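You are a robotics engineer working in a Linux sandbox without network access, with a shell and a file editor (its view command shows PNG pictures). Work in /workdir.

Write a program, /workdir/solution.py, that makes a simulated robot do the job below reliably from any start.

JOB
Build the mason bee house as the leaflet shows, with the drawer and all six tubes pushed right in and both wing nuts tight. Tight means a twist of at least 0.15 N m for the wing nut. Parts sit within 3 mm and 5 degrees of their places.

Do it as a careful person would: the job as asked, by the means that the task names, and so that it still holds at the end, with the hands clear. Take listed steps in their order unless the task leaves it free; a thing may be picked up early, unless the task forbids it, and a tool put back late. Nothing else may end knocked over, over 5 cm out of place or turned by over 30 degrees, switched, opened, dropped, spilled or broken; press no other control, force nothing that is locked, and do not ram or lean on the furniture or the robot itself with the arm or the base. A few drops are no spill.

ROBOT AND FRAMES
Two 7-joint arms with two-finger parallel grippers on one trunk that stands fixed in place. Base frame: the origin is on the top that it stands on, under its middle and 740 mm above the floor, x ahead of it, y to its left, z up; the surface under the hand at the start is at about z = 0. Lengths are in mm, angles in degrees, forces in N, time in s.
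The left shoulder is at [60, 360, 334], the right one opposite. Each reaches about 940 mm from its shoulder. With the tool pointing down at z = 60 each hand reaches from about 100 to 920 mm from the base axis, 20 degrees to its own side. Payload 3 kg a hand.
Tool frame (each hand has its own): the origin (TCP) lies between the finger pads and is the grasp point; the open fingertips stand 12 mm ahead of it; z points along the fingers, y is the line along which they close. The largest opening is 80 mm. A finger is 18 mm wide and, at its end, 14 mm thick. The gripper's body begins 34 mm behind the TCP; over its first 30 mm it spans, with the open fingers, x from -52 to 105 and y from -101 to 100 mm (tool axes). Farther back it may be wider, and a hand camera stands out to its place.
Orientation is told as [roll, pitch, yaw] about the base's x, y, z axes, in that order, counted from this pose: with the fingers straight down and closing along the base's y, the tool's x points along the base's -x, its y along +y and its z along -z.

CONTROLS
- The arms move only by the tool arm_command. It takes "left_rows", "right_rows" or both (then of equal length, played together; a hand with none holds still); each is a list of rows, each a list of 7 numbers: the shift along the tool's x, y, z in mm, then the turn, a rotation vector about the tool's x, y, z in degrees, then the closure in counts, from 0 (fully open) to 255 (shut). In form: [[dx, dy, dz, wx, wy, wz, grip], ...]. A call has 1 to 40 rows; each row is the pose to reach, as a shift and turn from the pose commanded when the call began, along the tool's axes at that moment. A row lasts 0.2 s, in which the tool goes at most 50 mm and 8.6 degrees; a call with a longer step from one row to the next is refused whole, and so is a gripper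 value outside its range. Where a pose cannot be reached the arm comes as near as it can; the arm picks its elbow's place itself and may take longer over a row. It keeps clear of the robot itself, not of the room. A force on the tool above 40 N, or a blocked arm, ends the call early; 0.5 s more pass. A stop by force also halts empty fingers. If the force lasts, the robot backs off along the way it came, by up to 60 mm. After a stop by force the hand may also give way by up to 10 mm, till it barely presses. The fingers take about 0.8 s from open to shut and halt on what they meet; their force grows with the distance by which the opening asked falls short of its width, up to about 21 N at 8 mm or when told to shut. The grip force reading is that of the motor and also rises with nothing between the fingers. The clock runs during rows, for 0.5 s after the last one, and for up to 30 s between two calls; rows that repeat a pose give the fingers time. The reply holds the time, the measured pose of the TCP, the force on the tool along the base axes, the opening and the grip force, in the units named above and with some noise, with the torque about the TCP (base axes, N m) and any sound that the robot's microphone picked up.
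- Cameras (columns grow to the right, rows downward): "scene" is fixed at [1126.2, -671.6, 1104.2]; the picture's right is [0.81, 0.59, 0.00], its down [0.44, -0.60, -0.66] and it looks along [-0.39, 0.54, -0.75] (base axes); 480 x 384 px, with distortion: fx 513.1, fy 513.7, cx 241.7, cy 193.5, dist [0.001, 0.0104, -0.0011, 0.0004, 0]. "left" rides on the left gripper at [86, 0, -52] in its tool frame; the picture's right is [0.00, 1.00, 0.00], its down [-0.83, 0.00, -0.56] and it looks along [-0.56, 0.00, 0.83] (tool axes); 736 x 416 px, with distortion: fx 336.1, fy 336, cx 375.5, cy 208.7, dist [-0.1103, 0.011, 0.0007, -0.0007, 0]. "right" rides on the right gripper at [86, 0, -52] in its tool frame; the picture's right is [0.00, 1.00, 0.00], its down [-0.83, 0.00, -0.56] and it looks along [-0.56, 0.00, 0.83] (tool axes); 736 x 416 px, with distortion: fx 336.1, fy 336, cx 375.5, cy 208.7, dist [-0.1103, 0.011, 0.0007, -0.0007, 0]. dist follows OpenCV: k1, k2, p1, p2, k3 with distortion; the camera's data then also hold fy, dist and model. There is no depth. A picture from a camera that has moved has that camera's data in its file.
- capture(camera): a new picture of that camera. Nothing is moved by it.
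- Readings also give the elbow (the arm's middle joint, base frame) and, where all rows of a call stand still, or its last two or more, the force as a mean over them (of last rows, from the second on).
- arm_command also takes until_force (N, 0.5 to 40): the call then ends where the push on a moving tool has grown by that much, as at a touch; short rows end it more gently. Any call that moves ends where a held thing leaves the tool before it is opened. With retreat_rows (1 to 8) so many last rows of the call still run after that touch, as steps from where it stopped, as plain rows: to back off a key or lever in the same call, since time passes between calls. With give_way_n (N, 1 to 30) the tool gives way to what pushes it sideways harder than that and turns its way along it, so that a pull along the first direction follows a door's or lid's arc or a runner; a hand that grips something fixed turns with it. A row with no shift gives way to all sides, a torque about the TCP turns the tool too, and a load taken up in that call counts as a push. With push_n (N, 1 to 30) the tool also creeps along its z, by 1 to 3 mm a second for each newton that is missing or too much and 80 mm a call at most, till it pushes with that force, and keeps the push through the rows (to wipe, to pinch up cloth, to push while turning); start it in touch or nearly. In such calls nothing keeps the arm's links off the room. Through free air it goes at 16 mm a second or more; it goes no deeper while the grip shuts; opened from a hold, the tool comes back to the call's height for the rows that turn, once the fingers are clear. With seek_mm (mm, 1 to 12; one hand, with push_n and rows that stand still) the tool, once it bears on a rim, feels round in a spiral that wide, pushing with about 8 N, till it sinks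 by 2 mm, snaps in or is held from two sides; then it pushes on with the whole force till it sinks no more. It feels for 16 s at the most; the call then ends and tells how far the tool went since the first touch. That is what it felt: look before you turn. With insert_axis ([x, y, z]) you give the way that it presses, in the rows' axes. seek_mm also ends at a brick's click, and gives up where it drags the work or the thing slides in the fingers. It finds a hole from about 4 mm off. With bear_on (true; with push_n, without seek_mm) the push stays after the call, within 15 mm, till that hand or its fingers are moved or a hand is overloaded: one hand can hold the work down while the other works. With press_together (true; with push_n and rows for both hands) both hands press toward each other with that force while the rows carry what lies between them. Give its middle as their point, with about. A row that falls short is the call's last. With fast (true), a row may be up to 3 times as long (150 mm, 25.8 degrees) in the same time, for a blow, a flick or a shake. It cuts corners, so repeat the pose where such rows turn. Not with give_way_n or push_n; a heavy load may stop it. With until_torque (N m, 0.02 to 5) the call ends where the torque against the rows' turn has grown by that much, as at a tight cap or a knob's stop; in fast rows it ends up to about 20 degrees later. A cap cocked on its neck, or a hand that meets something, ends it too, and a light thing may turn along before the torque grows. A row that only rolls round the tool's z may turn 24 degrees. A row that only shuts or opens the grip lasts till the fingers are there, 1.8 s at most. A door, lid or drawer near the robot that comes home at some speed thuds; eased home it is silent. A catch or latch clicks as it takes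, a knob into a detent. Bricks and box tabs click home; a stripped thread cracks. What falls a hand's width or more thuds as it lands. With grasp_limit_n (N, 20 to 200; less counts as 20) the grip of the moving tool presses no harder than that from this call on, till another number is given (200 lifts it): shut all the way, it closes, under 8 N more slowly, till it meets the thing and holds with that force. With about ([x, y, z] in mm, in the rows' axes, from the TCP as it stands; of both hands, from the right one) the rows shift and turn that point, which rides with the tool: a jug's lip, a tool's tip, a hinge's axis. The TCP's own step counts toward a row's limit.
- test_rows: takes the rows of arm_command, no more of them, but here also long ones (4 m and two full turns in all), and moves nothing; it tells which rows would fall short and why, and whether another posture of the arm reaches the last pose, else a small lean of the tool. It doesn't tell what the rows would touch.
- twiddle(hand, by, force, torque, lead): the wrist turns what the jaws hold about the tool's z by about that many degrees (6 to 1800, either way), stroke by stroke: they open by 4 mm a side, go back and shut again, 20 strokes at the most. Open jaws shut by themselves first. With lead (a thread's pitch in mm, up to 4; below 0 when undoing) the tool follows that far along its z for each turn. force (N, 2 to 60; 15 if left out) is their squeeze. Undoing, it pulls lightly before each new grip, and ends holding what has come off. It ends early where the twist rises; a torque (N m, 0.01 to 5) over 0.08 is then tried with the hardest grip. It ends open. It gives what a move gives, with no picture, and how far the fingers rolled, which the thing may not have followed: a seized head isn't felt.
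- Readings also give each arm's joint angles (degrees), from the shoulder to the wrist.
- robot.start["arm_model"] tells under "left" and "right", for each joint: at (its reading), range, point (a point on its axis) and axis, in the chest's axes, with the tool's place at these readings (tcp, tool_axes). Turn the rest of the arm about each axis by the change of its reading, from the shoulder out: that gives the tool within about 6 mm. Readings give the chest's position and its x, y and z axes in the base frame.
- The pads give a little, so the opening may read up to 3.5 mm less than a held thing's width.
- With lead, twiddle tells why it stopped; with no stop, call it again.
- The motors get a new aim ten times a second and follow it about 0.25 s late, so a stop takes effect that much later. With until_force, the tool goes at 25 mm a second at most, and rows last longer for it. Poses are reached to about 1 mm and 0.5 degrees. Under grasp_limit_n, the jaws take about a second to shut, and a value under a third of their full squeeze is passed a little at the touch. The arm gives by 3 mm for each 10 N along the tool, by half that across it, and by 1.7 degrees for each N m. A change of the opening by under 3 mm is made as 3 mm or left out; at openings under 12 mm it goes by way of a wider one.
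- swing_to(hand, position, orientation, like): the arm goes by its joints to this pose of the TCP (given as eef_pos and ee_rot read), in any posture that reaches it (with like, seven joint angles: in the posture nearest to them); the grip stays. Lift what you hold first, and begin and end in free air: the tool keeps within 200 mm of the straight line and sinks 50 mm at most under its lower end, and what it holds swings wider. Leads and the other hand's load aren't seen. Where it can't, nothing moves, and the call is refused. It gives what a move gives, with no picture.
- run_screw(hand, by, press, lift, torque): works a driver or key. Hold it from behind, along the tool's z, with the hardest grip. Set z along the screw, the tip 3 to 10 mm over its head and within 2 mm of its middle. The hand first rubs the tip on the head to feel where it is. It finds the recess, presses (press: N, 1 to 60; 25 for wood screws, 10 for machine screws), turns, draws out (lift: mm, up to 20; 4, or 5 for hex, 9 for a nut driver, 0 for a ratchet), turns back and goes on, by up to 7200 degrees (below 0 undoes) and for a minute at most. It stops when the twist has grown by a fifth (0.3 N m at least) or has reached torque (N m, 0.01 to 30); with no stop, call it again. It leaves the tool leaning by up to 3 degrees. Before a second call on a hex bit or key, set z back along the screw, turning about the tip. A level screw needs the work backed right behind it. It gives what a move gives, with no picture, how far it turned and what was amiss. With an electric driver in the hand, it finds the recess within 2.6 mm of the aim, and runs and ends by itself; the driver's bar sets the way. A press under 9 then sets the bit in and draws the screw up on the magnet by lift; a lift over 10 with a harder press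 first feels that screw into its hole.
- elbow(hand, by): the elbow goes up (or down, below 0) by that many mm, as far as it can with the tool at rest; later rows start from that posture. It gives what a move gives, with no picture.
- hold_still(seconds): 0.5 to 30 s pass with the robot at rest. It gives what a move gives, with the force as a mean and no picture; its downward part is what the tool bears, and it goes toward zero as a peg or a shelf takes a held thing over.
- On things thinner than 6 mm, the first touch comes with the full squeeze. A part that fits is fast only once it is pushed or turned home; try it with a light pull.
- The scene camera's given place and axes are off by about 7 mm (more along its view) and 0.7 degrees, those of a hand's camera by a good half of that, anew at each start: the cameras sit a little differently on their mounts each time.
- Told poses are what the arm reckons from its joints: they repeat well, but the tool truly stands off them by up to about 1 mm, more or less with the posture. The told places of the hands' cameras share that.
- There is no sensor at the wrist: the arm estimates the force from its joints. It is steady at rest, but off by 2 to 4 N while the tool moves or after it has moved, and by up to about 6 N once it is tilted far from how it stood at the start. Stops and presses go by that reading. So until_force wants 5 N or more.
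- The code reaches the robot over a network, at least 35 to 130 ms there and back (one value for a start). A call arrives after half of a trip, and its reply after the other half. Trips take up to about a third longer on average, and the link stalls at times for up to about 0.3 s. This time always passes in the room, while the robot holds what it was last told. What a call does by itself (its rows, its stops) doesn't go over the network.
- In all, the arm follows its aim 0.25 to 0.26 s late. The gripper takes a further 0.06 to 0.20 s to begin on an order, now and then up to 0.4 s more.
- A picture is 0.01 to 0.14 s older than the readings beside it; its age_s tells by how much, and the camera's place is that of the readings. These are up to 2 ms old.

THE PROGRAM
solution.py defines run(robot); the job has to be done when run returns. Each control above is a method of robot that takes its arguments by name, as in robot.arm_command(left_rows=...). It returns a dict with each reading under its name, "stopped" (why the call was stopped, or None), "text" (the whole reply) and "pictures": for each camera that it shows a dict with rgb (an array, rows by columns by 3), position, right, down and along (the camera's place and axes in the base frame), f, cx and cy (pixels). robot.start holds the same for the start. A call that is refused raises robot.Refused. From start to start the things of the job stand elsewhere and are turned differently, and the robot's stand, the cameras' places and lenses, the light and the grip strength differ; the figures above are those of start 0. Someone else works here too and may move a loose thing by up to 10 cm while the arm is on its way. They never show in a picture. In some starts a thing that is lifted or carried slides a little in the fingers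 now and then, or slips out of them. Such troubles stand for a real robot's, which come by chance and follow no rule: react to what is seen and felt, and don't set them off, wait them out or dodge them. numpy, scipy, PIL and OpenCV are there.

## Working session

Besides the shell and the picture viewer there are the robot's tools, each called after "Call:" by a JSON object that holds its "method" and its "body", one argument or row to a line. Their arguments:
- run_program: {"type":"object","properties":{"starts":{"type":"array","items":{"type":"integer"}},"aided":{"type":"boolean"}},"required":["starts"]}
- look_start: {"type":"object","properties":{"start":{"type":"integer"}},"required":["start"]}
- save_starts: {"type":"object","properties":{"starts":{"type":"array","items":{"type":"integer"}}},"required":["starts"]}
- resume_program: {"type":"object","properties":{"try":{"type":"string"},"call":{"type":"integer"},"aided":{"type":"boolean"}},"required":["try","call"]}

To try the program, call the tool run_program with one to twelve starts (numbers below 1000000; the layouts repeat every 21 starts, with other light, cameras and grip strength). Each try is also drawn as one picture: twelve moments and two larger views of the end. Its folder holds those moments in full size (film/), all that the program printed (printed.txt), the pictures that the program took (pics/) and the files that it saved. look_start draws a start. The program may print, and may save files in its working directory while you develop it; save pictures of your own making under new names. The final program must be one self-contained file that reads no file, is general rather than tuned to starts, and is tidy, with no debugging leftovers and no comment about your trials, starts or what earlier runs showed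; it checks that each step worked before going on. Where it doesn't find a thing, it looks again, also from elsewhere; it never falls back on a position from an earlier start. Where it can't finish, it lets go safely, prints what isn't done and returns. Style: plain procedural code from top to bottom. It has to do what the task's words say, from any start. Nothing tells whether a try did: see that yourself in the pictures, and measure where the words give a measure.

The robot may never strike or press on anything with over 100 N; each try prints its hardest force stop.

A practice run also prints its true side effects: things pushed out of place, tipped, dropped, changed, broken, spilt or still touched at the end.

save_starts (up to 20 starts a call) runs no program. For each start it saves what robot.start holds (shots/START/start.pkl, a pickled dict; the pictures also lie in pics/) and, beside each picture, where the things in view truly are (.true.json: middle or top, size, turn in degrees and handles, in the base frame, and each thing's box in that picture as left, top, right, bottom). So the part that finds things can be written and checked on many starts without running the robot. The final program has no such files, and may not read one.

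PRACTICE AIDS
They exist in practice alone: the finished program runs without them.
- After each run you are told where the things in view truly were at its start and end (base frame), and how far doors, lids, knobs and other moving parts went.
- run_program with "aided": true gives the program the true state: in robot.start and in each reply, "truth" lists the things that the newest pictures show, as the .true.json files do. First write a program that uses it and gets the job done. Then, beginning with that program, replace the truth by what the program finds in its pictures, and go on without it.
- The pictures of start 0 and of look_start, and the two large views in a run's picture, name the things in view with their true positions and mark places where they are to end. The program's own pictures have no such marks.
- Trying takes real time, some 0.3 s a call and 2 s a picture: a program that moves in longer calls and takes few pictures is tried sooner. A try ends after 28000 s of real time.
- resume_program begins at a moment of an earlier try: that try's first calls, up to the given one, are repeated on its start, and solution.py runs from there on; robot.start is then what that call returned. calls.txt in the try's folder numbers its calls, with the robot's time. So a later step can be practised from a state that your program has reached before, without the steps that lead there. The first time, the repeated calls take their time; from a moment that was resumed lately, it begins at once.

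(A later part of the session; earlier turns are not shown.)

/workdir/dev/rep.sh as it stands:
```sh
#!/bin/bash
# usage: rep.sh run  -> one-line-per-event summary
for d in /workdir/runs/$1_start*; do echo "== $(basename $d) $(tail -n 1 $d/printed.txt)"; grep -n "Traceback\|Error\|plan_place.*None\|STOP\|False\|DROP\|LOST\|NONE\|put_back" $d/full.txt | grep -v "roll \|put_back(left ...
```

```bash
cd /workdir; dev/rep.sh 042 120 22
```

```text
== 042_start135 Not done: nut 2 cpu 167
1:find(block) -> False c24
2:find(block) -> False c26
9:take(right,nut 1) -> False c91
10:move(nut 1,right) -> False c91
16:take(right,nut 1) -> False c108
17:move(nut 1,right) -> False c108
23:  STOP c133 right [418.9, -174.5, 19.9] F[2.5, 0.3, 2.6]  the force on the tool changed by 
27:arrange(nut 1) -> False c141
31:  STOP c153 right [476.5, -146.5, 14.6] F[3.2, 1.1, 0.7]  the force on the tool changed by 
117:  STOP c486 right [693.9, -227.4, 53.1] F[0.0, -0.1, -1.3]  the held thing left the tool; the
118:DROPPED tube 5 (634.2,-227.3,8.0|0.0 0.0 89.8) 487
119:fell_in(right,tube 5) -> False c487
170:take(right,nut 1) -> False c649
171:move(nut 1,right) -> False c649
177:take(right,nut 1) -> False c664
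178:move(nut 1,right) -> False c664
184:take(right,nut 1) -> False c679
185:move(nut 1,right) -> False c679
188:arrange(nut 1) -> False c688
192:  STOP c701 right [485.1, -185.1, 22.7] F[1.2, -0.8, 0.4]  the force on the tool changed by 
193:take(right,nut 2) -> False c704
194:move(nut 2,right) -> False c704
== 042_start136 built. cpu 116
4:plan_place nut 2 (549.7,-133.3,6.9|90.0 0.0 5.4) -> None 1s
5:arrange(nut 2) -> False c40
136:  STOP c512 right [552.7, -144.8, 15.0] F[-0.8, -0.9, 3.4]  the force on the tool changed by 
153:  STOP c589 right [404.3, -201.5, 22.0] F[-0.6, -0.9, 4.1]  the force on the tool changed by 
155:  STOP c604 right [456.2, -129.7, 160.1] F[-1.4, -1.8, 0.3]  the force on the tool changed by 
156:stand_up(nut 1) -> False c606
163:  STOP c634 left [552.3, 49.8, 161.5] F[0.7, 0.0, 1.8]  the force on the tool changed by 
167:  STOP c650 right [438.6, -59.2, 168.7] F[-1.0, 0.3, 2.5]  the force on the tool changed by 
168:  STOP c651 right [438.4, -60.6, 164.8] F[-1.4, 0.7, 4.4]  it sank and bears again, or is he
196:  STOP c737 right [437.6, -60.5, 161.8] F[-2.5, -0.6, 1.9]  the torque grew by the amount ask
211:  STOP c777 right [538.6, -184.5, 22.0] F[-1.0, -1.1, 3.4]  the force on the tool changed by 
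213:stand_up(nut 2) -> False c794
220:  STOP c825 right [451.7, -136.7, 159.8] F[1.0, 0.4, 2.0]  the force on the tool changed by 
224:  STOP c841 left [567.9, -23.4, 169.0] F[2.0, 0.1, 1.6]  the force on the tool changed by 
252:  STOP c927 left [568.3, -23.1, 161.8] F[0.9, 0.3, 1.9]  the torque grew by the amount ask
== 042_start137 built. cpu 95
29:  v23 block LOST(0.0,0.0,0.0|0.0 0.0 0.0) 0.05
30:take(right,block) -> False c153
31:fell_in(right,block) -> False c153
32:find(block) -> False c155
138:  STOP c580 left [548.2, -27.6, 217.2] F[0.7, -0.4, 1.5]  the force on the tool changed by 
139:enter(left,guard) -> False c580
171:  STOP c705 left [622.8, 115.2, 161.7] F[-1.2, 0.6, -0.9]  the force on the tool changed by 
175:  STOP c721 right [484.0, 39.6, 171.2] F[1.0, 0.4, 0.5]  the force on the tool changed by 
176:  STOP c722 right [481.8, 40.6, 168.2] F[2.5, -1.2, -1.4]  it sank and bears again, or is he
192:  STOP c772 right [482.0, 40.8, 164.3] F[0.2, 0.5, -0.7]  the torque grew by the amount ask
207:  STOP c802 right [482.0, 41.6, 161.2] F[0.7, 0.6, 0.1]  the torque grew by the amount ask
214:  STOP c808 right [482.4, 41.4, 161.0] F[2.4, 0.8, -1.5]  the torque grew by the amount ask
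223:  STOP c824 right [482.0, 40.3, 162.3] F[1.4, 0.5, 0.0]  the torque grew by the amount ask
241:travel(left) -> False c876
242:  STOP c880 left [476.2, 113.0, 160.1] F[-1.3, -2.1, -2.3]  the force on the tool changed by 
246:  STOP c896 right [618.3, 38.5, 170.9] F[-0.1, -0.6, 0.0]  the force on the tool changed by 
247:  STOP c897 right [618.0, 38.3, 168.1] F[1.8, -1.0, -1.0]  it sank and bears again, or is he
275:  STOP c983 right [617.1, 38.6, 162.3] F[1.2, 0.2, -1.0]  the torque grew by the amount ask
== 042_start138 Not done: nut 2 cpu 154
1:find(block) -> False c24
2:find(block) -> False c26
6:plan_place nut 2 (519.7,-59.3,6.9|90.0 0.0 118.2) -> None 7s
7:arrange(nut 2) -> False c84
82:enter(right,tube 4) -> False c381
129:  STOP c530 left [554.3, 407.8, 121.8] F[0.1, -0.5, -1.5]  the held thing left the tool; the
130:DROPPED guard (553.5,408.0,8.0|0.0 0.0 -0.8) 531
131:fell_in(left,guard) -> False c531
148:  STOP c599 right [442.8, -96.4, 20.0] F[1.5, -0.7, 1.3]  the force on the tool changed by 
155:  STOP c621 right [529.5, -62.5, 22.3] F[-0.7, 1.0, 2.5]  the force on the tool changed by 
156:  STOP c623 right [528.3, -62.4, 41.3] F[0.7, 0.5, 0.8]  the held thing left the tool; the
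157:  v95-95 nut 2 r7 NONE [ 531. -114.    8.]
158:  v95 nut 2 LOST(0.0,0.0,0.0|0.0 0.0 0.0) 0.00
159:move(nut 2,right) -> False c629
160:  v96-97 nut 2 r25 NONE [ 531. -114.    8.]
163:plan_place nut 2 (543.6,-64.4,0.0|0.0 0.0 14.3) -> None 1s
164:arrange(nut 2) -> False c657
167:  STOP c676 left [441.6, 285.0, 63.3] F[0.0, 1.2, -0.4]  the held thing left the tool; the
168:DROPPED roof (442.1,284.7,8.0|0.0 0.0 89.1) 677
169:fell_in(left,roof) -> False c677
184:  STOP c754 right [428.1, -114.1, 21.6] F[1.5, 0.9, -0.8]  the force on the tool changed by 
185:  STOP c758 right [373.0, -195.9, 65.4] F[-0.7, 2.6, 0.3]  the held thing left the tool; the
== 042_start139 built. cpu 165
7:  STOP c57 right [530.3, -77.9, 22.4] F[-0.1, 0.3, 1.4]  the force on the tool changed by 
14:  STOP c79 right [515.0, -98.7, 20.0] F[0.3, 0.7, 2.0]  the force on the tool changed by 
21:  STOP c99 right [514.8, -95.7, 19.8] F[0.6, 0.4, 1.4]  the force on the tool changed by 
25:arrange(nut 2) -> False c107
44:  STOP c194 right [432.7, -263.7, 117.5] F[0.1, -0.2, 0.3]  the held thing left the tool; the
45:DROPPED block (433.1,-263.0,8.0|0.0 0.0 -11.1) 195
46:fell_in(right,block) -> False c195
47:find(block) -> False c197
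162:  STOP c644 right [424.0, -93.2, 20.1] F[-0.2, 0.1, 1.7]  the force on the tool changed by 
169:  STOP c664 right [421.8, -119.3, 20.0] F[0.2, 0.0, 2.2]  the force on the tool changed by 
176:  STOP c684 right [422.8, -116.8, 20.1] F[0.8, 0.2, 0.8]  the force on the tool changed by 
183:  STOP c706 right [511.7, -95.7, 19.8] F[0.0, -0.4, 1.6]  the force on the tool changed by 
190:  STOP c726 right [512.2, -117.3, 20.2] F[-0.5, 1.1, 2.5]  the force on the tool changed by 
197:  STOP c746 right [517.3, -129.8, 20.2] F[0.3, 0.9, 2.2]  the force on the tool changed by 
201:arrange(nut 2) -> False c754
216:  STOP c823 right [433.7, -128.9, 19.9] F[-0.9, 0.0, 2.1]  the force on the tool changed by 
222:  STOP c845 right [423.8, -130.7, 20.1] F[0.2, 0.3, 1.9]  the force on the tool changed by 
224:  STOP c859 right [469.9, -34.7, 160.7] F[-2.8, 0.5, 2.7]  the force on the tool changed by 
225:stand_up(nut 1) -> False c861
230:  v121 held nut 1 LOST(0.0,0.0,0.0|0.0 0.0 0.0) 0.42
231:set_on(right) -> False c884
232:put_back right nut 1 c885
== 042_start140 Not done: nut 2 cpu 231
26:  STOP c148 right [411.8, -189.9, 117.4] F[-0.8, -0.7, -0.1]  the held thing left the tool; the
27:DROPPED block (411.7,-189.0,8.0|0.0 0.0 6.8) 149
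28:fell_in(right,block) -> False c149
29:find(block) -> False c151
144:  STOP c600 right [330.8, -78.6, 25.9] F[-0.9, 0.7, 0.3]  the arm was blocked; the commande
145:take(right,nut 1) -> False c601
146:move(nut 1,right) -> False c601
152:  STOP c624 right [330.4, -79.1, 19.0] F[-1.3, -0.2, 0.7]  the arm was blocked; the commande
153:take(right,nut 1) -> False c625
154:move(nut 1,right) -> False c625
160:  STOP c650 left [331.4, -79.0, 12.4] F[-1.1, -0.3, 0.5]  the force on the tool changed by 
164:arrange(nut 1) -> False c658
168:  STOP c672 right [515.3, -80.8, 22.7] F[-1.1, -0.9, 1.8]  the force on the tool changed by 
185:  STOP c749 right [416.8, -126.2, 21.5] F[-1.2, -0.2, 1.8]  the force on the tool changed by 
187:stand_up(nut 1) -> False c765
194:  STOP c792 left [574.5, 113.3, 161.5] F[-0.1, 0.1, -0.1]  the force on the tool changed by 
198:  STOP c808 right [436.0, 37.0, 169.0] F[-1.3, -0.6, 0.6]  the force on the tool changed by 
199:  STOP c809 right [434.2, 36.8, 166.1] F[-1.1, -0.5, 1.7]  it sank and bears again, or is he
227:  STOP c895 right [435.1, 36.1, 162.3] F[-2.0, -1.0, 1.2]  the torque grew by the amount ask
243:  STOP c937 right [524.8, -118.7, 20.3] F[-0.6, 0.0, 0.7]  the force on the tool changed by 
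244:  STOP c941 right [410.7, -37.2, 254.2] F[0.2, -1.6, -1.4]  the held thing left the tool; the
245:travel(right) -> False c941
c600 arm_c r False  ['the right forearm leant on something, up to 13 N', 'stopped in row 7 (right hand): the arm was blocked; the commanded 
c624 arm_c r False  ['the right forearm leant on something, up to 18 N', 'stopped in row 8 (right hand): the arm was blocked; the commanded 
c941 swing r False left the tool; the commanded pose is now the measured one']
== 042_start141 built. cpu 109
138:  STOP c537 left [350.3, -188.8, 12.7] F[2.0, 1.4, 0.3]  the force on the tool changed by 
155:  STOP c614 right [525.0, -198.0, 21.8] F[-1.0, 1.1, 0.6]  the force on the tool changed by 
157:  STOP c629 right [415.3, -147.9, 161.5] F[0.5, 1.8, -4.0]  the force on the tool changed by 
158:stand_up(nut 1) -> False c631
165:  STOP c659 left [511.8, 28.9, 161.4] F[2.5, 0.1, 1.5]  the force on the tool changed by 
169:  STOP c675 right [397.2, -79.2, 168.5] F[0.3, 1.9, 0.0]  the force on the tool changed by 
170:  STOP c676 right [396.7, -79.7, 165.4] F[-0.6, 3.6, -0.1]  it sank and bears again, or is he
186:  STOP c726 right [396.9, -79.2, 163.1] F[-1.2, 0.2, -0.6]  the torque grew by the amount ask
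201:  STOP c756 right [397.0, -80.0, 161.5] F[0.3, 0.5, -1.5]  the torque grew by the amount ask
210:  STOP c772 right [397.0, -80.0, 162.5] F[1.9, 1.3, -0.5]  the torque grew by the amount ask
226:  STOP c815 right [419.5, -268.9, 21.8] F[-4.3, -1.9, 14.6]  the force on the tool changed by 
228:  STOP c829 right [418.7, -142.6, 162.3] F[0.1, 2.3, -2.2]  the force on the tool changed by 
229:stand_up(nut 2) -> False c831
236:  STOP c862 right [414.4, -149.8, 159.8] F[-1.0, 1.8, -0.8]  the force on the tool changed by 
240:  STOP c878 left [531.1, -36.7, 170.1] F[0.8, 0.6, 0.8]  the force on the tool changed by 
241:  STOP c879 left [531.0, -38.9, 166.7] F[-1.4, 2.8, 0.6]  it sank and bears again, or is he
269:  STOP c965 left [532.2, -39.5, 162.2] F[-1.7, -1.2, 0.5]  the torque grew by the amount ask
== 042_start143 built. cpu 110
26:  STOP c151 right [421.3, -230.2, 115.4] F[-0.4, -0.4, 0.3]  the held thing left the tool; the
27:DROPPED block (420.9,-229.9,8.0|0.0 0.0 -41.3) 152
28:fell_in(right,block) -> False c152
29:find(block) -> False c154
90:enter(right,tube 4) -> False c428
114:enter(right,tube 5) -> False c513
157:  STOP c648 left [527.8, -11.7, 140.6] F[-1.5, 1.0, 2.2]  the force on the tool changed by 
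161:  STOP c656 left [531.8, -14.8, 147.9] F[-0.2, -0.3, 2.7]  the force on the tool changed by 
162:press_down(left,guard) -> False c657
169:  STOP c673 right [497.5, -79.0, 23.0] F[0.0, -3.6, 5.4]  the force on the tool changed by 
188:  STOP c759 left [610.1, 125.4, 162.0] F[-2.7, 2.1, 3.3]  the force on the tool changed by 
192:  STOP c775 right [466.6, 57.6, 169.0] F[-0.7, -0.7, 2.1]  the force on the tool changed by 
193:  STOP c776 right [465.0, 56.9, 166.6] F[-1.1, -1.7, 3.1]  it sank and bears again, or is he
221:  STOP c862 right [464.9, 56.8, 161.3] F[1.3, -0.6, 2.5]  the torque grew by the amount ask
239:  STOP c909 right [504.1, -103.9, 20.4] F[0.2, -1.6, 5.5]  the force on the tool changed by 
241:stand_up(nut 2) -> False c925
248:travel(left) -> False c949
249:  STOP c957 left [450.0, -11.6, 160.5] F[-2.7, -1.2, 2.0]  the force on the tool changed by 
272:  STOP c1035 right [600.6, 49.1, 161.9] F[1.0, -1.8, 2.0]  the torque grew by the amount ask
282:  STOP c1060 right [600.2, 49.3, 161.0] F[0.1, -1.6, 1.8]  the torque grew by the amount ask
```

```bash
cd /workdir && (sed -n 1,36p runs/042_start135/full.txt; echo ...; sed -n '/MARK guard/,$p' runs/042_start135/full.txt) | grep -v "roll " | cut -c1-135
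```

```text
find(block) -> False c24
find(block) -> False c26
  v18-19 nut 1 r14 (426.4,-174.1,14.9|90.0 0.0 -91.1) 0.45 0.80
  v20-21 nut 2 r14 (477.4,-136.1,6.9|90.0 0.0 -18.3) 0.40 0.72
MARK survey call=86 t=148.3
plan_place nut 1 (426.4,-174.1,14.9|90.0 0.0 -91.1) -> (412.7,-189.2,14.9|90.0 0.0 -91.4) right lift 7 1s
  v22-22 nut 1 r7 (426.7,-168.6,6.9|90.0 0.0 -91.0) 0.22 0.62
  v22 nut 1 (-5.5,-8.0,-0.1|0.0 0.2 0.0) 0.62
take(right,nut 1) -> False c91
move(nut 1,right) -> False c91
  v23-24 nut 1 r25 (426.4,-174.2,14.9|90.0 0.0 -91.2) 0.44 0.78
find_again(nut 1) -> True c102
plan_place nut 1 (426.4,-174.2,14.9|90.0 0.0 -91.2) -> (412.7,-189.2,14.9|90.0 0.0 -91.4) right lift 7 1s
  v25-25 nut 1 r7 (426.4,-168.6,6.9|90.0 0.0 -90.5) 0.24 0.64
  v25 nut 1 (-5.6,-8.0,0.1|0.0 0.6 0.0) 0.64
take(right,nut 1) -> False c108
move(nut 1,right) -> False c108
  v26-27 nut 1 r25 (426.2,-174.1,14.9|90.0 0.0 -91.5) 0.45 0.76
find_again(nut 1) -> True c119
plan_place nut 1 (426.2,-174.1,14.9|90.0 0.0 -91.5) -> (412.7,-189.2,14.9|90.0 0.0 -91.7) right lift 7 1s
  v28-28 nut 1 r7 (426.5,-174.2,14.9|90.0 0.0 -90.8) 0.33 0.87
  v28 nut 1 (0.1,0.0,-0.3|0.0 0.6 0.0) 0.87
  STOP c133 right [418.9, -174.5, 19.9] F[2.5, 0.3, 2.6]  the force on the tool changed by 
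  v29-29 nut 1 r7 (410.8,-192.9,14.9|90.0 0.0 -97.5) 0.33 0.64
  v29 nut 1 (3.7,0.0,1.8|0.0 -5.8 -0.0) 0.64
move(nut 1,right) -> True c141
arrange(nut 1) -> False c141
plan_place nut 2 (477.4,-136.1,6.9|90.0 0.0 -18.3) -> (480.7,-172.5,14.9|90.0 0.0 -18.5) right lift 16 2s
  v30-30 nut 2 r7 (477.4,-135.6,6.9|90.0 0.0 -18.4) 0.47 0.48
  v30 nut 2 (-0.2,0.0,-0.5|0.0 -0.1 -0.0) 0.48
  STOP c153 right [476.5, -146.5, 14.6] F[3.2, 1.1, 0.7]  the force on the tool changed by 
  v31-31 nut 2 r7 (485.4,-173.8,14.9|90.0 0.0 -21.9) 0.33 0.53
  v31 nut 2 (4.9,0.0,-0.3|0.0 -3.3 -0.0) 0.53
move(nut 2,right) -> True c161
  v32 drawer (-0.7,0.1,-0.0|0.0 0.1 0.2) 0.83
  v33 held drawer (-0.1,-1.0,1.2|-0.6 0.3 0.5) 0.83
...
MARK guard call=643 t=905.6
plan_place nut 1 (410.8,-192.9,14.9|90.0 0.0 -97.5) -> (429.6,-206.3,14.9|90.0 0.0 -67.8) right lift 7 2s
  v100-100 nut 1 r7 (406.1,-194.8,6.9|90.0 0.0 -97.8) 0.25 0.42
  v100 nut 1 (2.4,-8.0,4.3|0.0 -0.3 -0.0) 0.42
take(right,nut 1) -> False c649
move(nut 1,right) -> False c649
  v101-102 nut 1 r25 (410.5,-192.7,14.9|90.0 0.0 -97.9) 0.36 0.60
find_again(nut 1) -> True c658
plan_place nut 1 (410.5,-192.7,14.9|90.0 0.0 -97.9) -> (429.6,-206.3,14.9|90.0 0.0 -68.1) right lift 7 2s
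  v103-103 nut 1 r7 (406.0,-195.0,6.9|90.0 0.0 -98.1) 0.20 0.34
  v103 nut 1 (2.9,-8.0,4.1|0.0 -0.3 -0.0) 0.34
take(right,nut 1) -> False c664
move(nut 1,right) -> False c664
  v104-105 nut 1 r25 (410.5,-192.7,14.9|90.0 0.0 -97.9) 0.39 0.59
find_again(nut 1) -> True c673
plan_place nut 1 (410.5,-192.7,14.9|90.0 0.0 -97.9) -> (429.6,-206.3,14.9|90.0 0.0 -68.1) right lift 7 2s
  v106-106 nut 1 r7 (405.7,-194.8,6.9|90.0 0.0 -98.2) 0.21 0.38
  v106 nut 1 (2.7,-8.0,4.4|0.0 -0.3 -0.0) 0.38
take(right,nut 1) -> False c679
move(nut 1,right) -> False c679
  v107-108 nut 1 r25 (410.3,-192.8,14.9|90.0 0.0 -98.9) 0.38 0.62
find_again(nut 1) -> True c688
arrange(nut 1) -> False c688
plan_place nut 2 (485.4,-173.8,14.9|90.0 0.0 -21.9) -> (480.6,-206.5,14.9|90.0 0.0 -22.1) right lift 7 2s
  v109-109 nut 2 r7 (485.9,-174.1,14.9|90.0 -0.0 -22.0) 0.38 0.63
  v109 nut 2 (0.5,0.0,0.2|0.0 -0.1 -0.0) 0.63
  STOP c701 right [485.1, -185.1, 22.7] F[1.2, -0.8, 0.4]  the force on the tool changed by 
take(right,nut 2) -> False c704
move(nut 2,right) -> False c704
  v110-111 nut 2 r25 NONE [ 483. -182.    8.]
  v115-116 nut 2 r14 NONE [ 578. -172.    8.]
  v117-118 nut 2 r14 NONE [ 653. -172.    8.]
  v119-120 nut 2 r14 NONE [ 580. -200.    8.]
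  v133-134 nut 2 r14 (399.7,-189.1,14.9|90.0 0.0 -96.4) 0.49 0.62
find_again(nut 2) -> True c797
plan_place nut 2 (399.7,-189.1,14.9|90.0 0.0 -96.4) -> (412.5,-240.2,14.9|90.0 0.0 -6.6) right lift 30 2s
  v135-135 nut 2 r7 NONE [ 391. -188.    8.]
  v135 nut 2 LOST(0.0,0.0,0.0|0.0 0.0 0.0) 0.46
take(right,nut 2) -> False c803
move(nut 2,right) -> False c803
  v136-137 nut 2 r25 NONE [ 391. -188.    8.]
  v141-142 nut 2 r14 NONE [ 381. -171.    0.]
  v143-144 nut 2 r14 (471.1,-154.1,0.0|0.0 0.0 8.5) 0.56 0.77
find_again(nut 2) -> True c835
plan_place nut 2 (471.1,-154.1,0.0|0.0 0.0 8.5) -> None 1s
arrange(nut 2) -> False c835
  v145 shell (-0.0,-0.1,-0.0|0.0 -0.0 0.0) 0.77
  v146 roof (0.8,-0.5,-0.1|0.0 0.5 -0.1) 0.90
  v147 held roof (1.1,-0.2,0.3|0.0 -0.4 -0.1) 0.88
  v148 held roof (0.0,-0.0,-0.0|-0.0 -0.0 -0.0) 0.80
  v149 held roof (0.0,-0.0,-0.0|-0.0 0.0 0.0) 0.82
  v150 held roof (0.0,0.1,-0.0|-0.0 0.0 0.0) 0.79
enter(left,roof) -> True c878
short_of_home(roof) = 2.7 c882
MARK roof call=882 t=1287.5
  v152-153 nut 1 r25 (399.7,-189.2,14.9|90.0 0.0 -97.7) 0.36 0.56
find_again(nut 1) -> True c893
plan_place nut 1 (399.7,-189.2,14.9|90.0 0.0 -97.7) -> (429.6,-206.3,14.9|90.0 0.0 -68.0) right lift 7 3s
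  v154-154 nut 1 r7 (399.8,-189.6,14.9|90.0 0.0 -96.6) 0.21 0.62
  v154 nut 1 (0.3,0.0,-0.1|0.0 1.1 0.0) 0.62
  STOP c905 right [392.0, -193.0, 22.8] F[1.6, 1.9, 0.7]  the force on the tool changed by 
  v155-155 nut 1 r7 (429.5,-206.4,14.9|90.0 0.0 -67.7) 0.23 0.51
  v155 nut 1 (0.1,0.0,0.1|0.0 0.3 0.0) 0.51
move(nut 1,right) -> True c913
  v156-156 nut 1 r7 (429.4,-205.7,14.9|90.0 0.0 -68.2) 0.36 0.50
  v156 nut 1 (-0.8,0.0,-0.1|0.0 -0.5 -0.0) 0.50
  STOP c927 right [415.5, -211.6, 21.6] F[-0.1, 0.7, 2.3]  the force on the tool changed by 
  v157 roof (-0.5,-0.1,0.1|0.2 -0.3 -0.7) 0.73
  STOP c941 right [436.9, -145.7, 162.0] F[1.2, 1.1, 2.1]  the force on the tool changed by 
stand_up(nut 1) -> False c943
  v158-159 nut 1 r25 (440.7,-139.6,146.7|0.0 0.0 130.4) 0.60 0.85
find_again(nut 1) -> True c951
  v160-160 nut 1 r7 (441.3,-140.7,145.6|0.0 0.0 130.7) 0.61 0.93
  v160 nut 1 (-1.2,0.2,-1.1|0.0 0.0 0.3) 0.93
  v161 held nut 1 (-0.1,-0.5,0.3|0.0 0.0 -0.1) 0.88
  v161 roof (2.2,0.9,0.4|-0.2 1.0 0.4) 0.63
  STOP c971 left [539.0, 30.7, 161.6] F[-0.5, 2.0, 0.4]  the force on the tool changed by 
steady left True c972
  v162 held nut 1 (-0.0,-0.1,-0.0|-0.0 0.0 -0.6) 0.82
  v162 roof (-0.4,0.1,0.1|-0.1 -0.1 0.0) 0.57
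  STOP c987 right [422.0, -76.9, 168.2] F[0.8, 0.8, 2.3]  the force on the tool changed by 
set_on(right) -> True c989
  v163-164 nut 1 r3 (420.4,-77.6,152.9|0.0 0.0 12.9) 0.50 0.73
seen_on(right,nut 1) -> True c995
  STOP c1079 right [420.6, -77.7, 162.0] F[1.6, 0.4, 0.9]  the torque grew by the amount ask
  v165-166 nut 1 r3 (419.7,-77.2,146.7|0.0 0.0 168.3) 0.37 0.74
seen_on(right,nut 1) -> True c1092
turn_down(right,nut 1) -> True c1092
  v167 roof (-0.4,-0.9,-0.0|0.1 -0.0 0.1) 0.86
MARK nut 1 call=1100 t=1651.3
  v180-181 nut 2 r14 NONE [ 578. -365.    8.]
  v182-183 nut 2 r14 NONE [ 660. -170.    0.]
  v184-185 nut 2 r14 NONE [ 578. -170.    8.]
find_again(nut 2) -> False c1170
```

```bash
cd /workdir && (sed -n '/MARK guard/,$p' runs/042_start138/full.txt; echo; echo ======140; sed -n '/MARK guard/,$p' runs/042_start140/full.txt) | grep -v "roll \|roof\|held nut\|shell" | cut -c1-125
```

```text
MARK guard call=585 t=855.6
plan_place nut 1 (449.7,-98.4,14.9|90.0 0.0 -122.5) -> (441.8,-106.6,14.9|90.0 0.0 -62.6) right lift 7 2s
  v92-92 nut 1 r7 (448.9,-100.6,14.9|90.0 0.0 -123.5) 0.26 0.47
  v92 nut 1 (2.4,0.0,-0.5|0.0 -0.9 -0.0) 0.47
  STOP c599 right [442.8, -96.4, 20.0] F[1.5, -0.7, 1.3]  the force on the tool changed by 
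  v93-93 nut 1 r7 (441.5,-107.2,14.9|90.0 0.0 -63.8) 0.26 0.55
  v93 nut 1 (0.3,0.0,0.5|0.0 -1.2 -0.0) 0.55
move(nut 1,right) -> True c607
plan_place nut 2 (519.7,-59.3,6.9|90.0 0.0 118.2) -> (526.8,-106.8,14.9|90.0 0.0 28.2) right lift 16 4s
  v94-94 nut 2 r7 (519.4,-60.0,6.9|90.0 0.0 119.2) 0.46 0.83
  v94 nut 2 (-0.5,0.0,-0.5|0.0 1.0 0.0) 0.83
  STOP c621 right [529.5, -62.5, 22.3] F[-0.7, 1.0, 2.5]  the force on the tool changed by 
  STOP c623 right [528.3, -62.4, 41.3] F[0.7, 0.5, 0.8]  the held thing left the tool; the
  v95-95 nut 2 r7 NONE [ 531. -114.    8.]
  v95 nut 2 LOST(0.0,0.0,0.0|0.0 0.0 0.0) 0.00
move(nut 2,right) -> False c629
  v96-97 nut 2 r25 NONE [ 531. -114.    8.]
  v101-102 nut 2 r14 (543.6,-64.4,0.0|0.0 0.0 14.3) 0.30 0.67
find_again(nut 2) -> True c657
plan_place nut 2 (543.6,-64.4,0.0|0.0 0.0 14.3) -> None 1s
arrange(nut 2) -> False c657
  STOP c676 left [441.6, 285.0, 63.3] F[0.0, 1.2, -0.4]  the held thing left the tool; the
  v115-116 nut 1 r25 (441.2,-106.5,14.9|90.0 0.0 -61.5) 0.48 0.53
find_again(nut 1) -> True c742
  v117-117 nut 1 r7 (440.9,-107.0,14.9|90.0 0.0 -62.4) 0.33 0.48
  v117 nut 1 (0.2,0.0,0.5|0.0 -0.9 -0.0) 0.48
  STOP c754 right [428.1, -114.1, 21.6] F[1.5, 0.9, -0.8]  the force on the tool changed by 
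  STOP c758 right [373.0, -195.9, 65.4] F[-0.7, 2.6, 0.3]  the held thing left the tool; the
travel(right) -> False c758
put_back right nut 1 c758
DROPPED nut 1 (383.8,-198.6,0.0|0.0 0.0 -104.5) 759
stand_up(nut 1) -> False c759
  v118-119 nut 1 r25 NONE [ 384. -199.    0.]
  v123-124 nut 1 r14 (412.6,-253.6,14.9|90.0 0.0 -16.3) 0.43 0.48
find_again(nut 1) -> True c783
  v125-125 nut 1 r7 (412.6,-253.0,14.9|90.0 0.0 -16.9) 0.35 0.39
  v125 nut 1 (-0.2,0.0,-0.5|0.0 -0.6 -0.0) 0.39
  STOP c795 right [409.1, -265.4, 20.2] F[-0.3, 0.8, -1.1]  the force on the tool changed by 
stand_up(nut 1) -> False c811
  v127-128 nut 1 r25 (434.6,-13.3,146.6|0.0 0.0 2.7) 0.62 0.90
find_again(nut 1) -> True c818
  v129-129 nut 1 r7 (433.7,-13.4,145.7|0.0 0.0 2.7) 0.48 0.81
  v129 nut 1 (-0.9,-0.0,-0.8|0.0 0.0 -0.1) 0.81
  STOP c838 left [570.6, 127.2, 161.2] F[0.0, 1.0, 3.3]  the force on the tool changed by 
steady left True c839
  STOP c854 right [430.1, 54.7, 168.2] F[2.2, 0.3, 0.6]  the force on the tool changed by 
  STOP c855 right [426.6, 53.9, 164.8] F[2.6, 1.4, -2.1]  it sank and bears again, or is he
set_on(right) -> True c857
  v132-133 nut 1 r3 (428.5,53.4,152.4|0.0 0.0 20.6) 0.50 0.75
seen_on(right,nut 1) -> True c863
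  STOP c893 right [428.4, 54.2, 163.7] F[0.6, 1.0, -0.9]  the torque grew by the amount ask
  STOP c947 right [428.0, 54.5, 161.4] F[-0.4, 3.6, 0.2]  the torque grew by the amount ask
  v134-135 nut 1 r3 (427.5,54.6,146.7|0.0 0.0 -2.4) 0.55 0.77
seen_on(right,nut 1) -> True c955
turn_down(right,nut 1) -> True c955
MARK nut 1 call=964 t=1495.8
  v137-138 nut 2 r25 (543.6,-64.4,0.0|0.0 0.0 15.8) 0.43 0.72
find_again(nut 2) -> True c972
plan_place nut 2 (543.6,-64.4,0.0|0.0 0.0 15.8) -> None 1s
arrange(nut 2) -> False c972
  v139-140 nut 2 r25 (543.2,-64.2,0.0|0.0 0.0 14.8) 0.40 0.71
find_again(nut 2) -> True c979
plan_place nut 2 (543.2,-64.2,0.0|0.0 0.0 14.8) -> None 1s
arrange(nut 2) -> False c979
  v141-142 nut 2 r25 (543.8,-64.3,0.0|0.0 0.0 16.1) 0.41 0.75
find_again(nut 2) -> True c986
plan_place nut 2 (543.8,-64.3,0.0|0.0 0.0 16.1) -> None 1s
arrange(nut 2) -> False c986
  v143-144 nut 2 r25 (543.5,-64.2,0.0|0.0 0.0 15.2) 0.42 0.76
find_again(nut 2) -> True c993
plan_place nut 2 (543.5,-64.2,0.0|0.0 0.0 15.2) -> None 1s
arrange(nut 2) -> False c993
  v145-146 nut 2 r25 (543.6,-64.5,0.0|0.0 0.0 16.0) 0.41 0.76
find_again(nut 2) -> True c1000
plan_place nut 2 (543.6,-64.5,0.0|0.0 0.0 16.0) -> None 1s
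arrange(nut 2) -> False c1000
  v147-148 nut 2 r25 (543.6,-64.1,0.0|0.0 0.0 16.0) 0.44 0.77
find_again(nut 2) -> True c1007
plan_place nut 2 (543.6,-64.1,0.0|0.0 0.0 16.0) -> None 1s
arrange(nut 2) -> False c1007
  v149-150 nut 2 r25 (543.4,-64.2,0.0|0.0 0.0 15.7) 0.40 0.74
find_again(nut 2) -> True c1014
plan_place nut 2 (543.4,-64.2,0.0|0.0 0.0 15.7) -> None 1s
arrange(nut 2) -> False c1014
  v151-152 nut 2 r25 (543.6,-63.8,0.0|0.0 0.0 16.4) 0.39 0.58
find_again(nut 2) -> True c1021
plan_place nut 2 (543.6,-63.8,0.0|0.0 0.0 16.4) -> None 1s
arrange(nut 2) -> False c1021

======140
MARK guard call=587 t=848.5
plan_place nut 1 (337.3,-80.9,6.9|90.0 0.0 -107.3) -> (429.9,-123.7,14.9|90.0 -0.0 -77.4) right lift 16 2s
  v89-89 nut 1 r7 (337.6,-80.8,6.9|90.0 0.0 -107.3) 0.40 0.67
  v89 nut 1 (-0.2,0.0,-0.2|0.0 -0.0 -0.0) 0.67
  STOP c600 right [330.8, -78.6, 25.9] F[-0.9, 0.7, 0.3]  the arm was blocked; the commande
take(right,nut 1) -> False c601
move(nut 1,right) -> False c601
  v90-91 nut 1 r25 (337.2,-81.0,6.9|90.0 0.0 -109.0) 0.46 0.65
find_again(nut 1) -> True c612
plan_place nut 1 (337.2,-81.0,6.9|90.0 0.0 -109.0) -> (412.9,-123.7,14.9|90.0 0.0 -19.1) right lift 16 3s
  v92-92 nut 1 r7 (337.8,-80.7,6.9|90.0 0.0 -106.4) 0.39 0.68
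  v92 nut 1 (-0.5,-0.0,-0.5|0.0 2.5 0.0) 0.68
  STOP c624 right [330.4, -79.1, 19.0] F[-1.3, -0.2, 0.7]  the arm was blocked; the commande
take(right,nut 1) -> False c625
move(nut 1,right) -> False c625
  v93-94 nut 1 r25 (337.5,-80.9,6.9|90.0 0.0 -108.6) 0.47 0.62
find_again(nut 1) -> True c636
plan_place nut 1 (337.5,-80.9,6.9|90.0 0.0 -108.6) -> (429.9,-123.7,14.9|90.0 0.0 -78.7) left lift 16 3s
  v95-95 nut 1 r7 (338.0,-81.0,6.9|90.0 0.0 -107.3) 0.46 0.75
  v95 nut 1 (-0.1,0.0,-0.5|0.0 1.4 0.0) 0.75
  STOP c650 left [331.4, -79.0, 12.4] F[-1.1, -0.3, 0.5]  the force on the tool changed by 
  v96-96 nut 1 r7 (430.8,-123.9,14.9|90.0 0.0 -80.3) 0.33 0.56
  v96 nut 1 (0.4,0.0,-0.8|0.0 -1.6 -0.0) 0.56
move(nut 1,left) -> True c658
arrange(nut 1) -> False c658
plan_place nut 2 (523.8,-75.2,14.9|90.0 0.0 -73.3) -> (532.0,-106.9,14.9|90.0 0.0 -13.5) right lift 7 3s
  v97-97 nut 2 r7 (523.8,-75.2,14.9|90.0 0.0 -73.3) 0.16 0.30
  v97 nut 2 (0.0,0.0,0.0|0.0 0.0 0.0) 0.30
  STOP c672 right [515.3, -80.8, 22.7] F[-1.1, -0.9, 1.8]  the force on the tool changed by 
  v98-98 nut 2 r7 (527.7,-106.7,14.9|90.0 0.0 -19.8) 0.19 0.35
  v98 nut 2 (-4.2,0.0,0.8|0.0 -6.4 -0.0) 0.35
move(nut 2,right) -> True c680
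  v106-107 nut 1 r25 (430.6,-123.3,14.9|90.0 0.0 -77.8) 0.45 0.50
find_again(nut 1) -> True c735
  v108-108 nut 1 r7 (430.6,-123.2,14.9|90.0 0.0 -77.5) 0.35 0.49
  v108 nut 1 (-0.1,0.0,-0.0|0.0 0.2 0.0) 0.49
  STOP c749 right [416.8, -126.2, 21.5] F[-1.2, -0.2, 1.8]  the force on the tool changed by 
stand_up(nut 1) -> False c765
  v110-111 nut 1 r25 (441.5,-28.7,147.3|0.0 0.0 163.2) 0.65 0.75
find_again(nut 1) -> True c772
  v112-112 nut 1 r7 (442.0,-29.1,146.5|0.0 0.0 162.6) 0.53 0.95
  v112 nut 1 (-0.7,0.3,-0.8|0.0 0.0 -0.7) 0.95
  STOP c792 left [574.5, 113.3, 161.5] F[-0.1, 0.1, -0.1]  the force on the tool changed by 
steady left True c793
  STOP c808 right [436.0, 37.0, 169.0] F[-1.3, -0.6, 0.6]  the force on the tool changed by 
  STOP c809 right [434.2, 36.8, 166.1] F[-1.1, -0.5, 1.7]  it sank and bears again, or is he
set_on(right) -> True c811
  v115-116 nut 1 r3 (434.5,36.6,152.3|0.0 0.0 -1.5) 0.50 0.77
seen_on(right,nut 1) -> True c817
  STOP c895 right [435.1, 36.1, 162.3] F[-2.0, -1.0, 1.2]  the torque grew by the amount ask
  v117-118 nut 1 r3 (434.5,37.1,147.0|0.0 0.0 137.5) 0.49 0.80
seen_on(right,nut 1) -> True c907
turn_down(right,nut 1) -> True c907
MARK nut 1 call=913 t=1405.8
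  v120-121 nut 2 r25 (529.2,-107.4,14.9|90.0 0.0 -21.2) 0.34 0.47
find_again(nut 2) -> True c923
  v122-122 nut 2 r7 (529.2,-107.4,14.9|90.0 0.0 -22.0) 0.40 0.54
  v122 nut 2 (-0.0,0.0,-0.0|0.0 -0.8 -0.0) 0.54
  STOP c937 right [524.8, -118.7, 20.3] F[-0.6, 0.0, 0.7]  the force on the tool changed by 
  STOP c941 right [410.7, -37.2, 254.2] F[0.2, -1.6, -1.4]  the held thing left the tool; the
travel(right) -> False c941
put_back right nut 2 c941
DROPPED nut 2 (409.4,-36.6,0.0|0.0 0.0 -153.7) 942
stand_up(nut 2) -> False c942
  v123-124 nut 2 r25 NONE [409. -37.   0.]
  v140-141 nut 2 r14 (285.4,147.6,0.0|0.0 0.0 172.6) 0.47 0.83
find_again(nut 2) -> True c1016
plan_place nut 2 (285.4,147.6,0.0|0.0 0.0 172.6) -> None 1s
arrange(nut 2) -> False c1016
  v154-155 nut 2 r14 (285.2,147.4,0.0|0.0 0.0 172.9) 0.45 0.77
find_again(nut 2) -> True c1070
plan_place nut 2 (285.2,147.4,0.0|0.0 0.0 172.9) -> None 1s
arrange(nut 2) -> False c1070
  v168-169 nut 2 r14 (285.4,147.6,0.0|0.0 0.0 173.0) 0.47 0.79
find_again(nut 2) -> True c1124
plan_place nut 2 (285.4,147.6,0.0|0.0 0.0 173.0) -> (413.8,301.3,8.0|0.0 0.0 172.9) left lift 45 63s
  v170-170 nut 2 r7 (285.4,147.4,0.0|0.0 0.0 172.8) 0.36 0.77
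  v170 nut 2 (-0.0,0.2,0.0|0.0 0.0 -0.2) 0.77
take(left,nut 2) -> False c1142
move(nut 2,left) -> False c1142
  v183-184 nut 2 r14 (285.1,147.5,0.0|0.0 0.0 172.4) 0.41 0.70
find_again(nut 2) -> True c1196
plan_place nut 2 (285.1,147.5,0.0|0.0 0.0 172.4) -> None 1s
arrange(nut 2) -> False c1196
  v197-198 nut 2 r14 (285.2,147.4,0.0|0.0 0.0 172.5) 0.45 0.79
find_again(nut 2) -> True c1249
plan_place nut 2 (285.2,147.4,0.0|0.0 0.0 172.5) -> None 1s
arrange(nut 2) -> False c1249
  v211-212 nut 2 r14 (285.0,147.6,0.0|0.0 0.0 172.5) 0.43 0.73
find_again(nut 2) -> True c1302
plan_place nut 2 (285.0,147.6,0.0|0.0 0.0 172.5) -> None 1s
arrange(nut 2) -> False c1302
  v225-226 nut 2 r14 (285.3,147.4,0.0|0.0 0.0 172.7) 0.46 0.80
find_again(nut 2) -> True c1355
plan_place nut 2 (285.3,147.4,0.0|0.0 0.0 172.7) -> None 0s
arrange(nut 2) -> False c1355
  v239-240 nut 2 r14 (285.3,147.5,0.0|0.0 0.0 172.5) 0.46 0.79
find_again(nut 2) -> True c1408
plan_place nut 2 (285.3,147.5,0.0|0.0 0.0 172.5) -> None 0s
arrange(nut 2) -> False c1408
```

```bash
cd /workdir && for d in runs/039_* runs/040_* runs/041_* runs/042_*; do echo "$(basename $d): $(grep -A4 'held thing left' $d/full.txt | grep -o 'held thing left\|DROPPED [a-z]* *[0-9]*' | tr '\n' ';' | sed 's/held thing left;/*/g; s/DROPPED //g')"; done | grep ": ." ; grep -n "^c69[5-9]\|^c70[0-5]" runs/042_start135/moves.txt | cut -c1-200; sed -n '/MARK survey/,/MARK drawer/p;/MARK guard/,$p' runs/042_start139/full.txt | grep -v "roll \|roof\|shell\|drawer\|STOP" | cut -c1-125
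```

```text
039_start106: *drawer ;*drawer ;
040_start111: **
040_start123: *block ;
042_start135: *tube 5;
042_start138: *guard ;**roof ;*nut 1;
042_start139: *block ;
042_start140: *block ;*nut 2;
042_start143: *block ;
384:c696 arm_c r True [484.5, -184.1, 51.6] [0.3, -21.8, 113.1] q[17, 21, 3, 139, 45, 30, -135] F[1.3, -0.6, 0.8] g42.0  []
385:c698 arm_c r True [484.5, -184.0, 51.5] [0.3, -22.3, 113.1] q[16, 21, 3, 139, 46, 30, -136] F[1.7, -0.8, 0.6] g42.0  []
386:c700 arm_c r True [484.6, -184.9, 26.5] [-0.2, -21.8, 112.9] q[16, 25, 5, 138, 49, 27, -139] F[1.5, -1.2, 0.5] g42.0  []
387:c701 arm_c r False [485.1, -185.1, 22.7] [-0.1, -21.8, 112.9] q[15, 26, 5, 137, 49, 26, -139] F[1.2, -0.8, 0.4] g42.0  ["stopped in row 8 (right hand): the force on the tool changed by as much as 
388:c702 arm_c r True [484.7, -184.9, 23.4] [-0.2, -22.2, 112.8] q[15, 26, 5, 137, 49, 27, -140] F[0.6, -1.0, 2.8] g0.0  []
389:c703 arm_c r True [484.5, -184.4, 22.7] [-0.2, -22.2, 113.3] q[15, 26, 5, 137, 49, 27, -140] F[-0.1, -0.6, 1.0] g41.9  []
390:c704 arm_c r True [484.0, -184.6, 78.7] [0.0, -22.0, 112.7] q[16, 16, 3, 140, 43, 32, -132] F[-0.2, -0.7, -0.5] g41.9  []
391:c705 arm_c r True [484.1, -184.6, 78.7] [0.0, -22.0, 112.7] q[16, 16, 3, 140, 43, 32, -132] F[-0.1, -0.7, -0.8] g79.8  []
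MARK survey call=45 t=91.4
plan_place nut 2 (521.3,-74.0,14.9|90.0 0.0 92.7) -> (509.8,-91.2,14.9|90.0 0.0 32.7) right lift 7 2s
  v10-10 nut 2 r7 (521.3,-74.7,14.9|90.0 0.0 92.4) 0.33 0.67
  v10 nut 2 (-0.7,0.0,0.0|0.0 -0.3 -0.0) 0.67
  v11-11 nut 2 r7 (508.8,-93.9,14.9|90.0 0.0 45.7) 0.27 0.52
  v11 nut 2 (-2.2,0.0,1.7|0.0 13.0 0.0) 0.52
move(nut 2,right) -> True c65
plan_place nut 2 (508.8,-93.9,14.9|90.0 0.0 45.7) -> (509.8,-91.2,14.9|90.0 0.0 15.7) right lift 7 1s
  v12-12 nut 2 r7 (509.3,-93.7,14.9|90.0 0.0 47.2) 0.48 0.57
  v12 nut 2 (0.4,0.0,0.2|0.0 1.5 0.0) 0.57
  v13-13 nut 2 r7 (509.4,-90.7,14.9|90.0 0.0 39.2) 0.31 0.50
  v13 nut 2 (-0.2,0.0,-0.6|0.0 23.5 0.0) 0.50
move(nut 2,right) -> True c87
plan_place nut 2 (509.4,-90.7,14.9|90.0 0.0 39.2) -> (509.8,-91.2,14.9|90.0 0.0 9.1) right lift 7 1s
  v14-14 nut 2 r7 (509.6,-90.6,14.9|90.0 0.0 40.2) 0.47 0.62
  v14 nut 2 (0.2,0.0,0.1|0.0 1.0 0.0) 0.62
  v15-15 nut 2 r7 (506.1,-91.0,14.9|90.0 0.0 48.5) 0.19 0.47
  v15 nut 2 (-3.6,0.0,-0.8|0.0 39.3 0.0) 0.47
move(nut 2,right) -> True c107
arrange(nut 2) -> False c107
MARK guard call=630 t=869.1
plan_place nut 1 (423.1,-99.8,14.9|90.0 0.0 160.1) -> (424.8,-125.2,14.9|90.0 0.0 -169.9) right lift 7 2s
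  v93-93 nut 1 r7 (421.5,-99.7,14.9|90.0 0.0 160.8) 0.33 0.51
  v93 nut 1 (1.5,0.0,-0.4|0.0 0.6 0.0) 0.51
  v94-94 nut 1 r7 (427.6,-124.9,14.9|90.0 0.0 -136.5) 0.45 0.65
  v94 nut 1 (-2.8,0.0,-0.2|0.0 33.4 0.0) 0.65
move(nut 1,right) -> True c652
plan_place nut 1 (427.6,-124.9,14.9|90.0 0.0 -136.5) -> (424.8,-125.2,14.9|90.0 0.0 -166.5) right lift 7 2s
  v95-95 nut 1 r7 (427.3,-124.7,14.9|90.0 0.0 -137.1) 0.26 0.56
  v95 nut 1 (0.1,0.0,0.4|0.0 -0.6 -0.0) 0.56
  v96-96 nut 1 r7 (426.3,-124.0,14.9|90.0 0.0 -159.5) 0.42 0.58
  v96 nut 1 (-1.8,0.0,0.8|0.0 7.0 0.0) 0.58
move(nut 1,right) -> True c672
plan_place nut 1 (426.3,-124.0,14.9|90.0 0.0 -159.5) -> (424.8,-142.2,14.9|90.0 0.0 -159.5) right lift 7 2s
  v97-97 nut 1 r7 (426.0,-123.9,14.9|90.0 0.0 -157.0) 0.47 0.68
  v97 nut 1 (0.3,0.0,0.3|0.0 2.5 0.0) 0.68
  v98-98 nut 1 r7 (426.2,-141.7,14.9|90.0 0.0 -153.6) 0.44 0.61
  v98 nut 1 (-1.5,0.0,-0.0|0.0 5.8 0.0) 0.61
move(nut 1,right) -> True c692
plan_place nut 2 (506.1,-91.0,14.9|90.0 0.0 48.5) -> (509.8,-108.2,14.9|90.0 0.0 18.5) right lift 7 2s
  v99-99 nut 2 r7 (505.6,-91.3,14.9|90.0 0.0 51.6) 0.28 0.46
  v99 nut 2 (-0.5,0.0,-0.2|0.0 3.1 0.0) 0.46
  v100-100 nut 2 r7 (504.2,-114.4,14.9|90.0 0.0 70.7) 0.26 0.52
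  v100 nut 2 (-7.3,0.0,4.1|0.0 52.2 0.0) 0.52
move(nut 2,right) -> True c714
plan_place nut 2 (504.2,-114.4,14.9|90.0 0.0 70.7) -> (509.8,-125.2,14.9|90.0 0.0 40.6) right lift 7 2s
  v101-101 nut 2 r7 (504.5,-114.6,14.9|90.0 0.0 70.2) 0.09 0.43
  v101 nut 2 (-0.1,0.0,0.4|0.0 -0.4 -0.0) 0.43
  v102-102 nut 2 r7 (510.3,-125.9,14.9|90.0 0.0 51.4) 0.17 0.51
  v102 nut 2 (-0.1,0.0,0.9|0.0 10.8 0.0) 0.51
move(nut 2,right) -> True c734
plan_place nut 2 (510.3,-125.9,14.9|90.0 0.0 51.4) -> (509.8,-125.2,14.9|90.0 0.0 21.4) right lift 7 2s
  v103-103 nut 2 r7 (510.6,-125.5,14.9|90.0 0.0 51.6) 0.26 0.48
  v103 nut 2 (0.6,0.0,0.0|0.0 0.2 0.0) 0.48
  v104-104 nut 2 r7 (505.7,-129.4,14.9|90.0 0.0 59.6) 0.20 0.47
  v104 nut 2 (-5.4,-0.0,2.5|0.0 38.2 0.0) 0.47
move(nut 2,right) -> True c754
arrange(nut 2) -> False c754
  v112-113 nut 1 r25 (437.4,-136.0,14.9|90.0 0.0 -148.9) 0.42 0.49
find_again(nut 1) -> True c810
plan_place nut 1 (437.4,-136.0,14.9|90.0 0.0 -148.9) -> (424.8,-142.2,14.9|90.0 0.0 -178.9) right lift 7 3s
  v114-114 nut 1 r7 (437.5,-135.7,14.9|90.0 0.0 -145.9) 0.36 0.41
  v114 nut 1 (-0.2,0.0,0.2|0.0 3.0 0.0) 0.41
  v115-115 nut 1 r7 (427.3,-143.6,14.9|90.0 0.0 -163.0) 0.47 0.65
  v115 nut 1 (-2.5,0.0,-1.4|0.0 15.9 0.0) 0.65
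move(nut 1,right) -> True c831
  v116-116 nut 1 r7 (428.0,-143.0,14.9|90.0 0.0 -162.5) 0.42 0.51
  v116 nut 1 (-0.8,-0.0,0.3|0.0 0.5 0.0) 0.51
stand_up(nut 1) -> False c861
  v118-119 nut 1 r25 (471.6,-30.1,146.9|0.0 0.0 148.2) 0.61 0.81
find_again(nut 1) -> True c868
  v120-120 nut 1 r7 (472.3,-30.1,146.2|0.0 0.0 148.1) 0.57 0.84
  v120 nut 1 (-0.6,-0.4,-0.7|0.0 0.0 -0.0) 0.84
  v121 held nut 1 LOST(0.0,0.0,0.0|0.0 0.0 0.0) 0.42
set_on(right) -> False c884
put_back right nut 1 c885
  v122-123 nut 1 r25 (471.8,-29.9,146.7|0.0 0.0 157.2) 0.64 0.74
find_again(nut 1) -> True c896
  v124-124 nut 1 r7 (472.2,-30.0,146.3|0.0 0.0 156.9) 0.58 0.85
  v124 nut 1 (-0.5,-0.0,-0.5|0.0 0.0 -0.3) 0.85
  v125 held nut 1 (-0.1,0.3,-0.5|0.0 0.0 0.3) 0.77
steady left True c917
  v126 held nut 1 (-0.1,0.0,-0.1|0.0 0.0 0.1) 0.85
set_on(right) -> True c934
  v127-128 nut 1 r3 (466.6,37.4,151.4|0.6 -0.1 -178.8) 0.28 0.46
seen_on(right,nut 1) -> True c940
  v129-130 nut 1 r3 (465.6,38.4,146.6|0.0 0.0 172.1) 0.47 0.67
seen_on(right,nut 1) -> True c1035
turn_down(right,nut 1) -> True c1035
MARK nut 1 call=1043 t=1517.5
  v132-133 nut 2 r25 (506.8,-138.8,14.9|90.0 0.0 54.6) 0.47 0.54
find_again(nut 2) -> True c1052
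plan_place nut 2 (506.8,-138.8,14.9|90.0 0.0 54.6) -> (509.8,-142.2,14.9|90.0 0.0 54.6) right lift 7 2s
  v134-134 nut 2 r7 (506.4,-139.5,14.9|90.0 0.0 54.7) 0.09 0.39
  v134 nut 2 (-0.8,0.0,0.1|0.0 0.1 0.0) 0.39
  v135-135 nut 2 r7 (509.5,-143.1,14.9|90.0 0.0 54.6) 0.13 0.34
  v135 nut 2 (-0.9,0.0,0.3|0.0 -0.1 -0.0) 0.34
move(nut 2,right) -> True c1074
  v136-136 nut 2 r7 (510.6,-142.6,14.9|90.0 0.0 55.9) 0.30 0.54
  v136 nut 2 (1.0,0.0,0.6|0.0 1.4 0.0) 0.54
stand_up(nut 2) -> False c1104
  v138-139 nut 2 r25 (471.5,-29.1,146.6|0.0 0.0 147.7) 0.63 0.74
find_again(nut 2) -> True c1111
  v140-140 nut 2 r7 (471.9,-29.1,146.1|0.0 0.0 147.5) 0.58 0.92
  v140 nut 2 (-0.4,-0.2,-0.5|0.0 0.0 -0.2) 0.92
  v141 held nut 2 (-0.0,-0.3,0.2|-0.0 0.0 0.1) 0.82
travel(left) -> False c1128
steady left True c1133
  v142 held nut 2 (-0.0,-0.0,-0.1|0.0 0.0 0.1) 0.83
set_on(right) -> True c1150
  v143-144 nut 2 r3 (601.9,39.6,152.0|0.0 0.0 1.0) 0.45 0.78
seen_on(right,nut 2) -> True c1156
  v145-146 nut 2 r3 (601.2,38.5,146.4|0.0 0.0 142.8) 0.44 0.81
seen_on(right,nut 2) -> True c1244
turn_down(right,nut 2) -> True c1244
MARK nut 2 call=1253 t=1882.3
```

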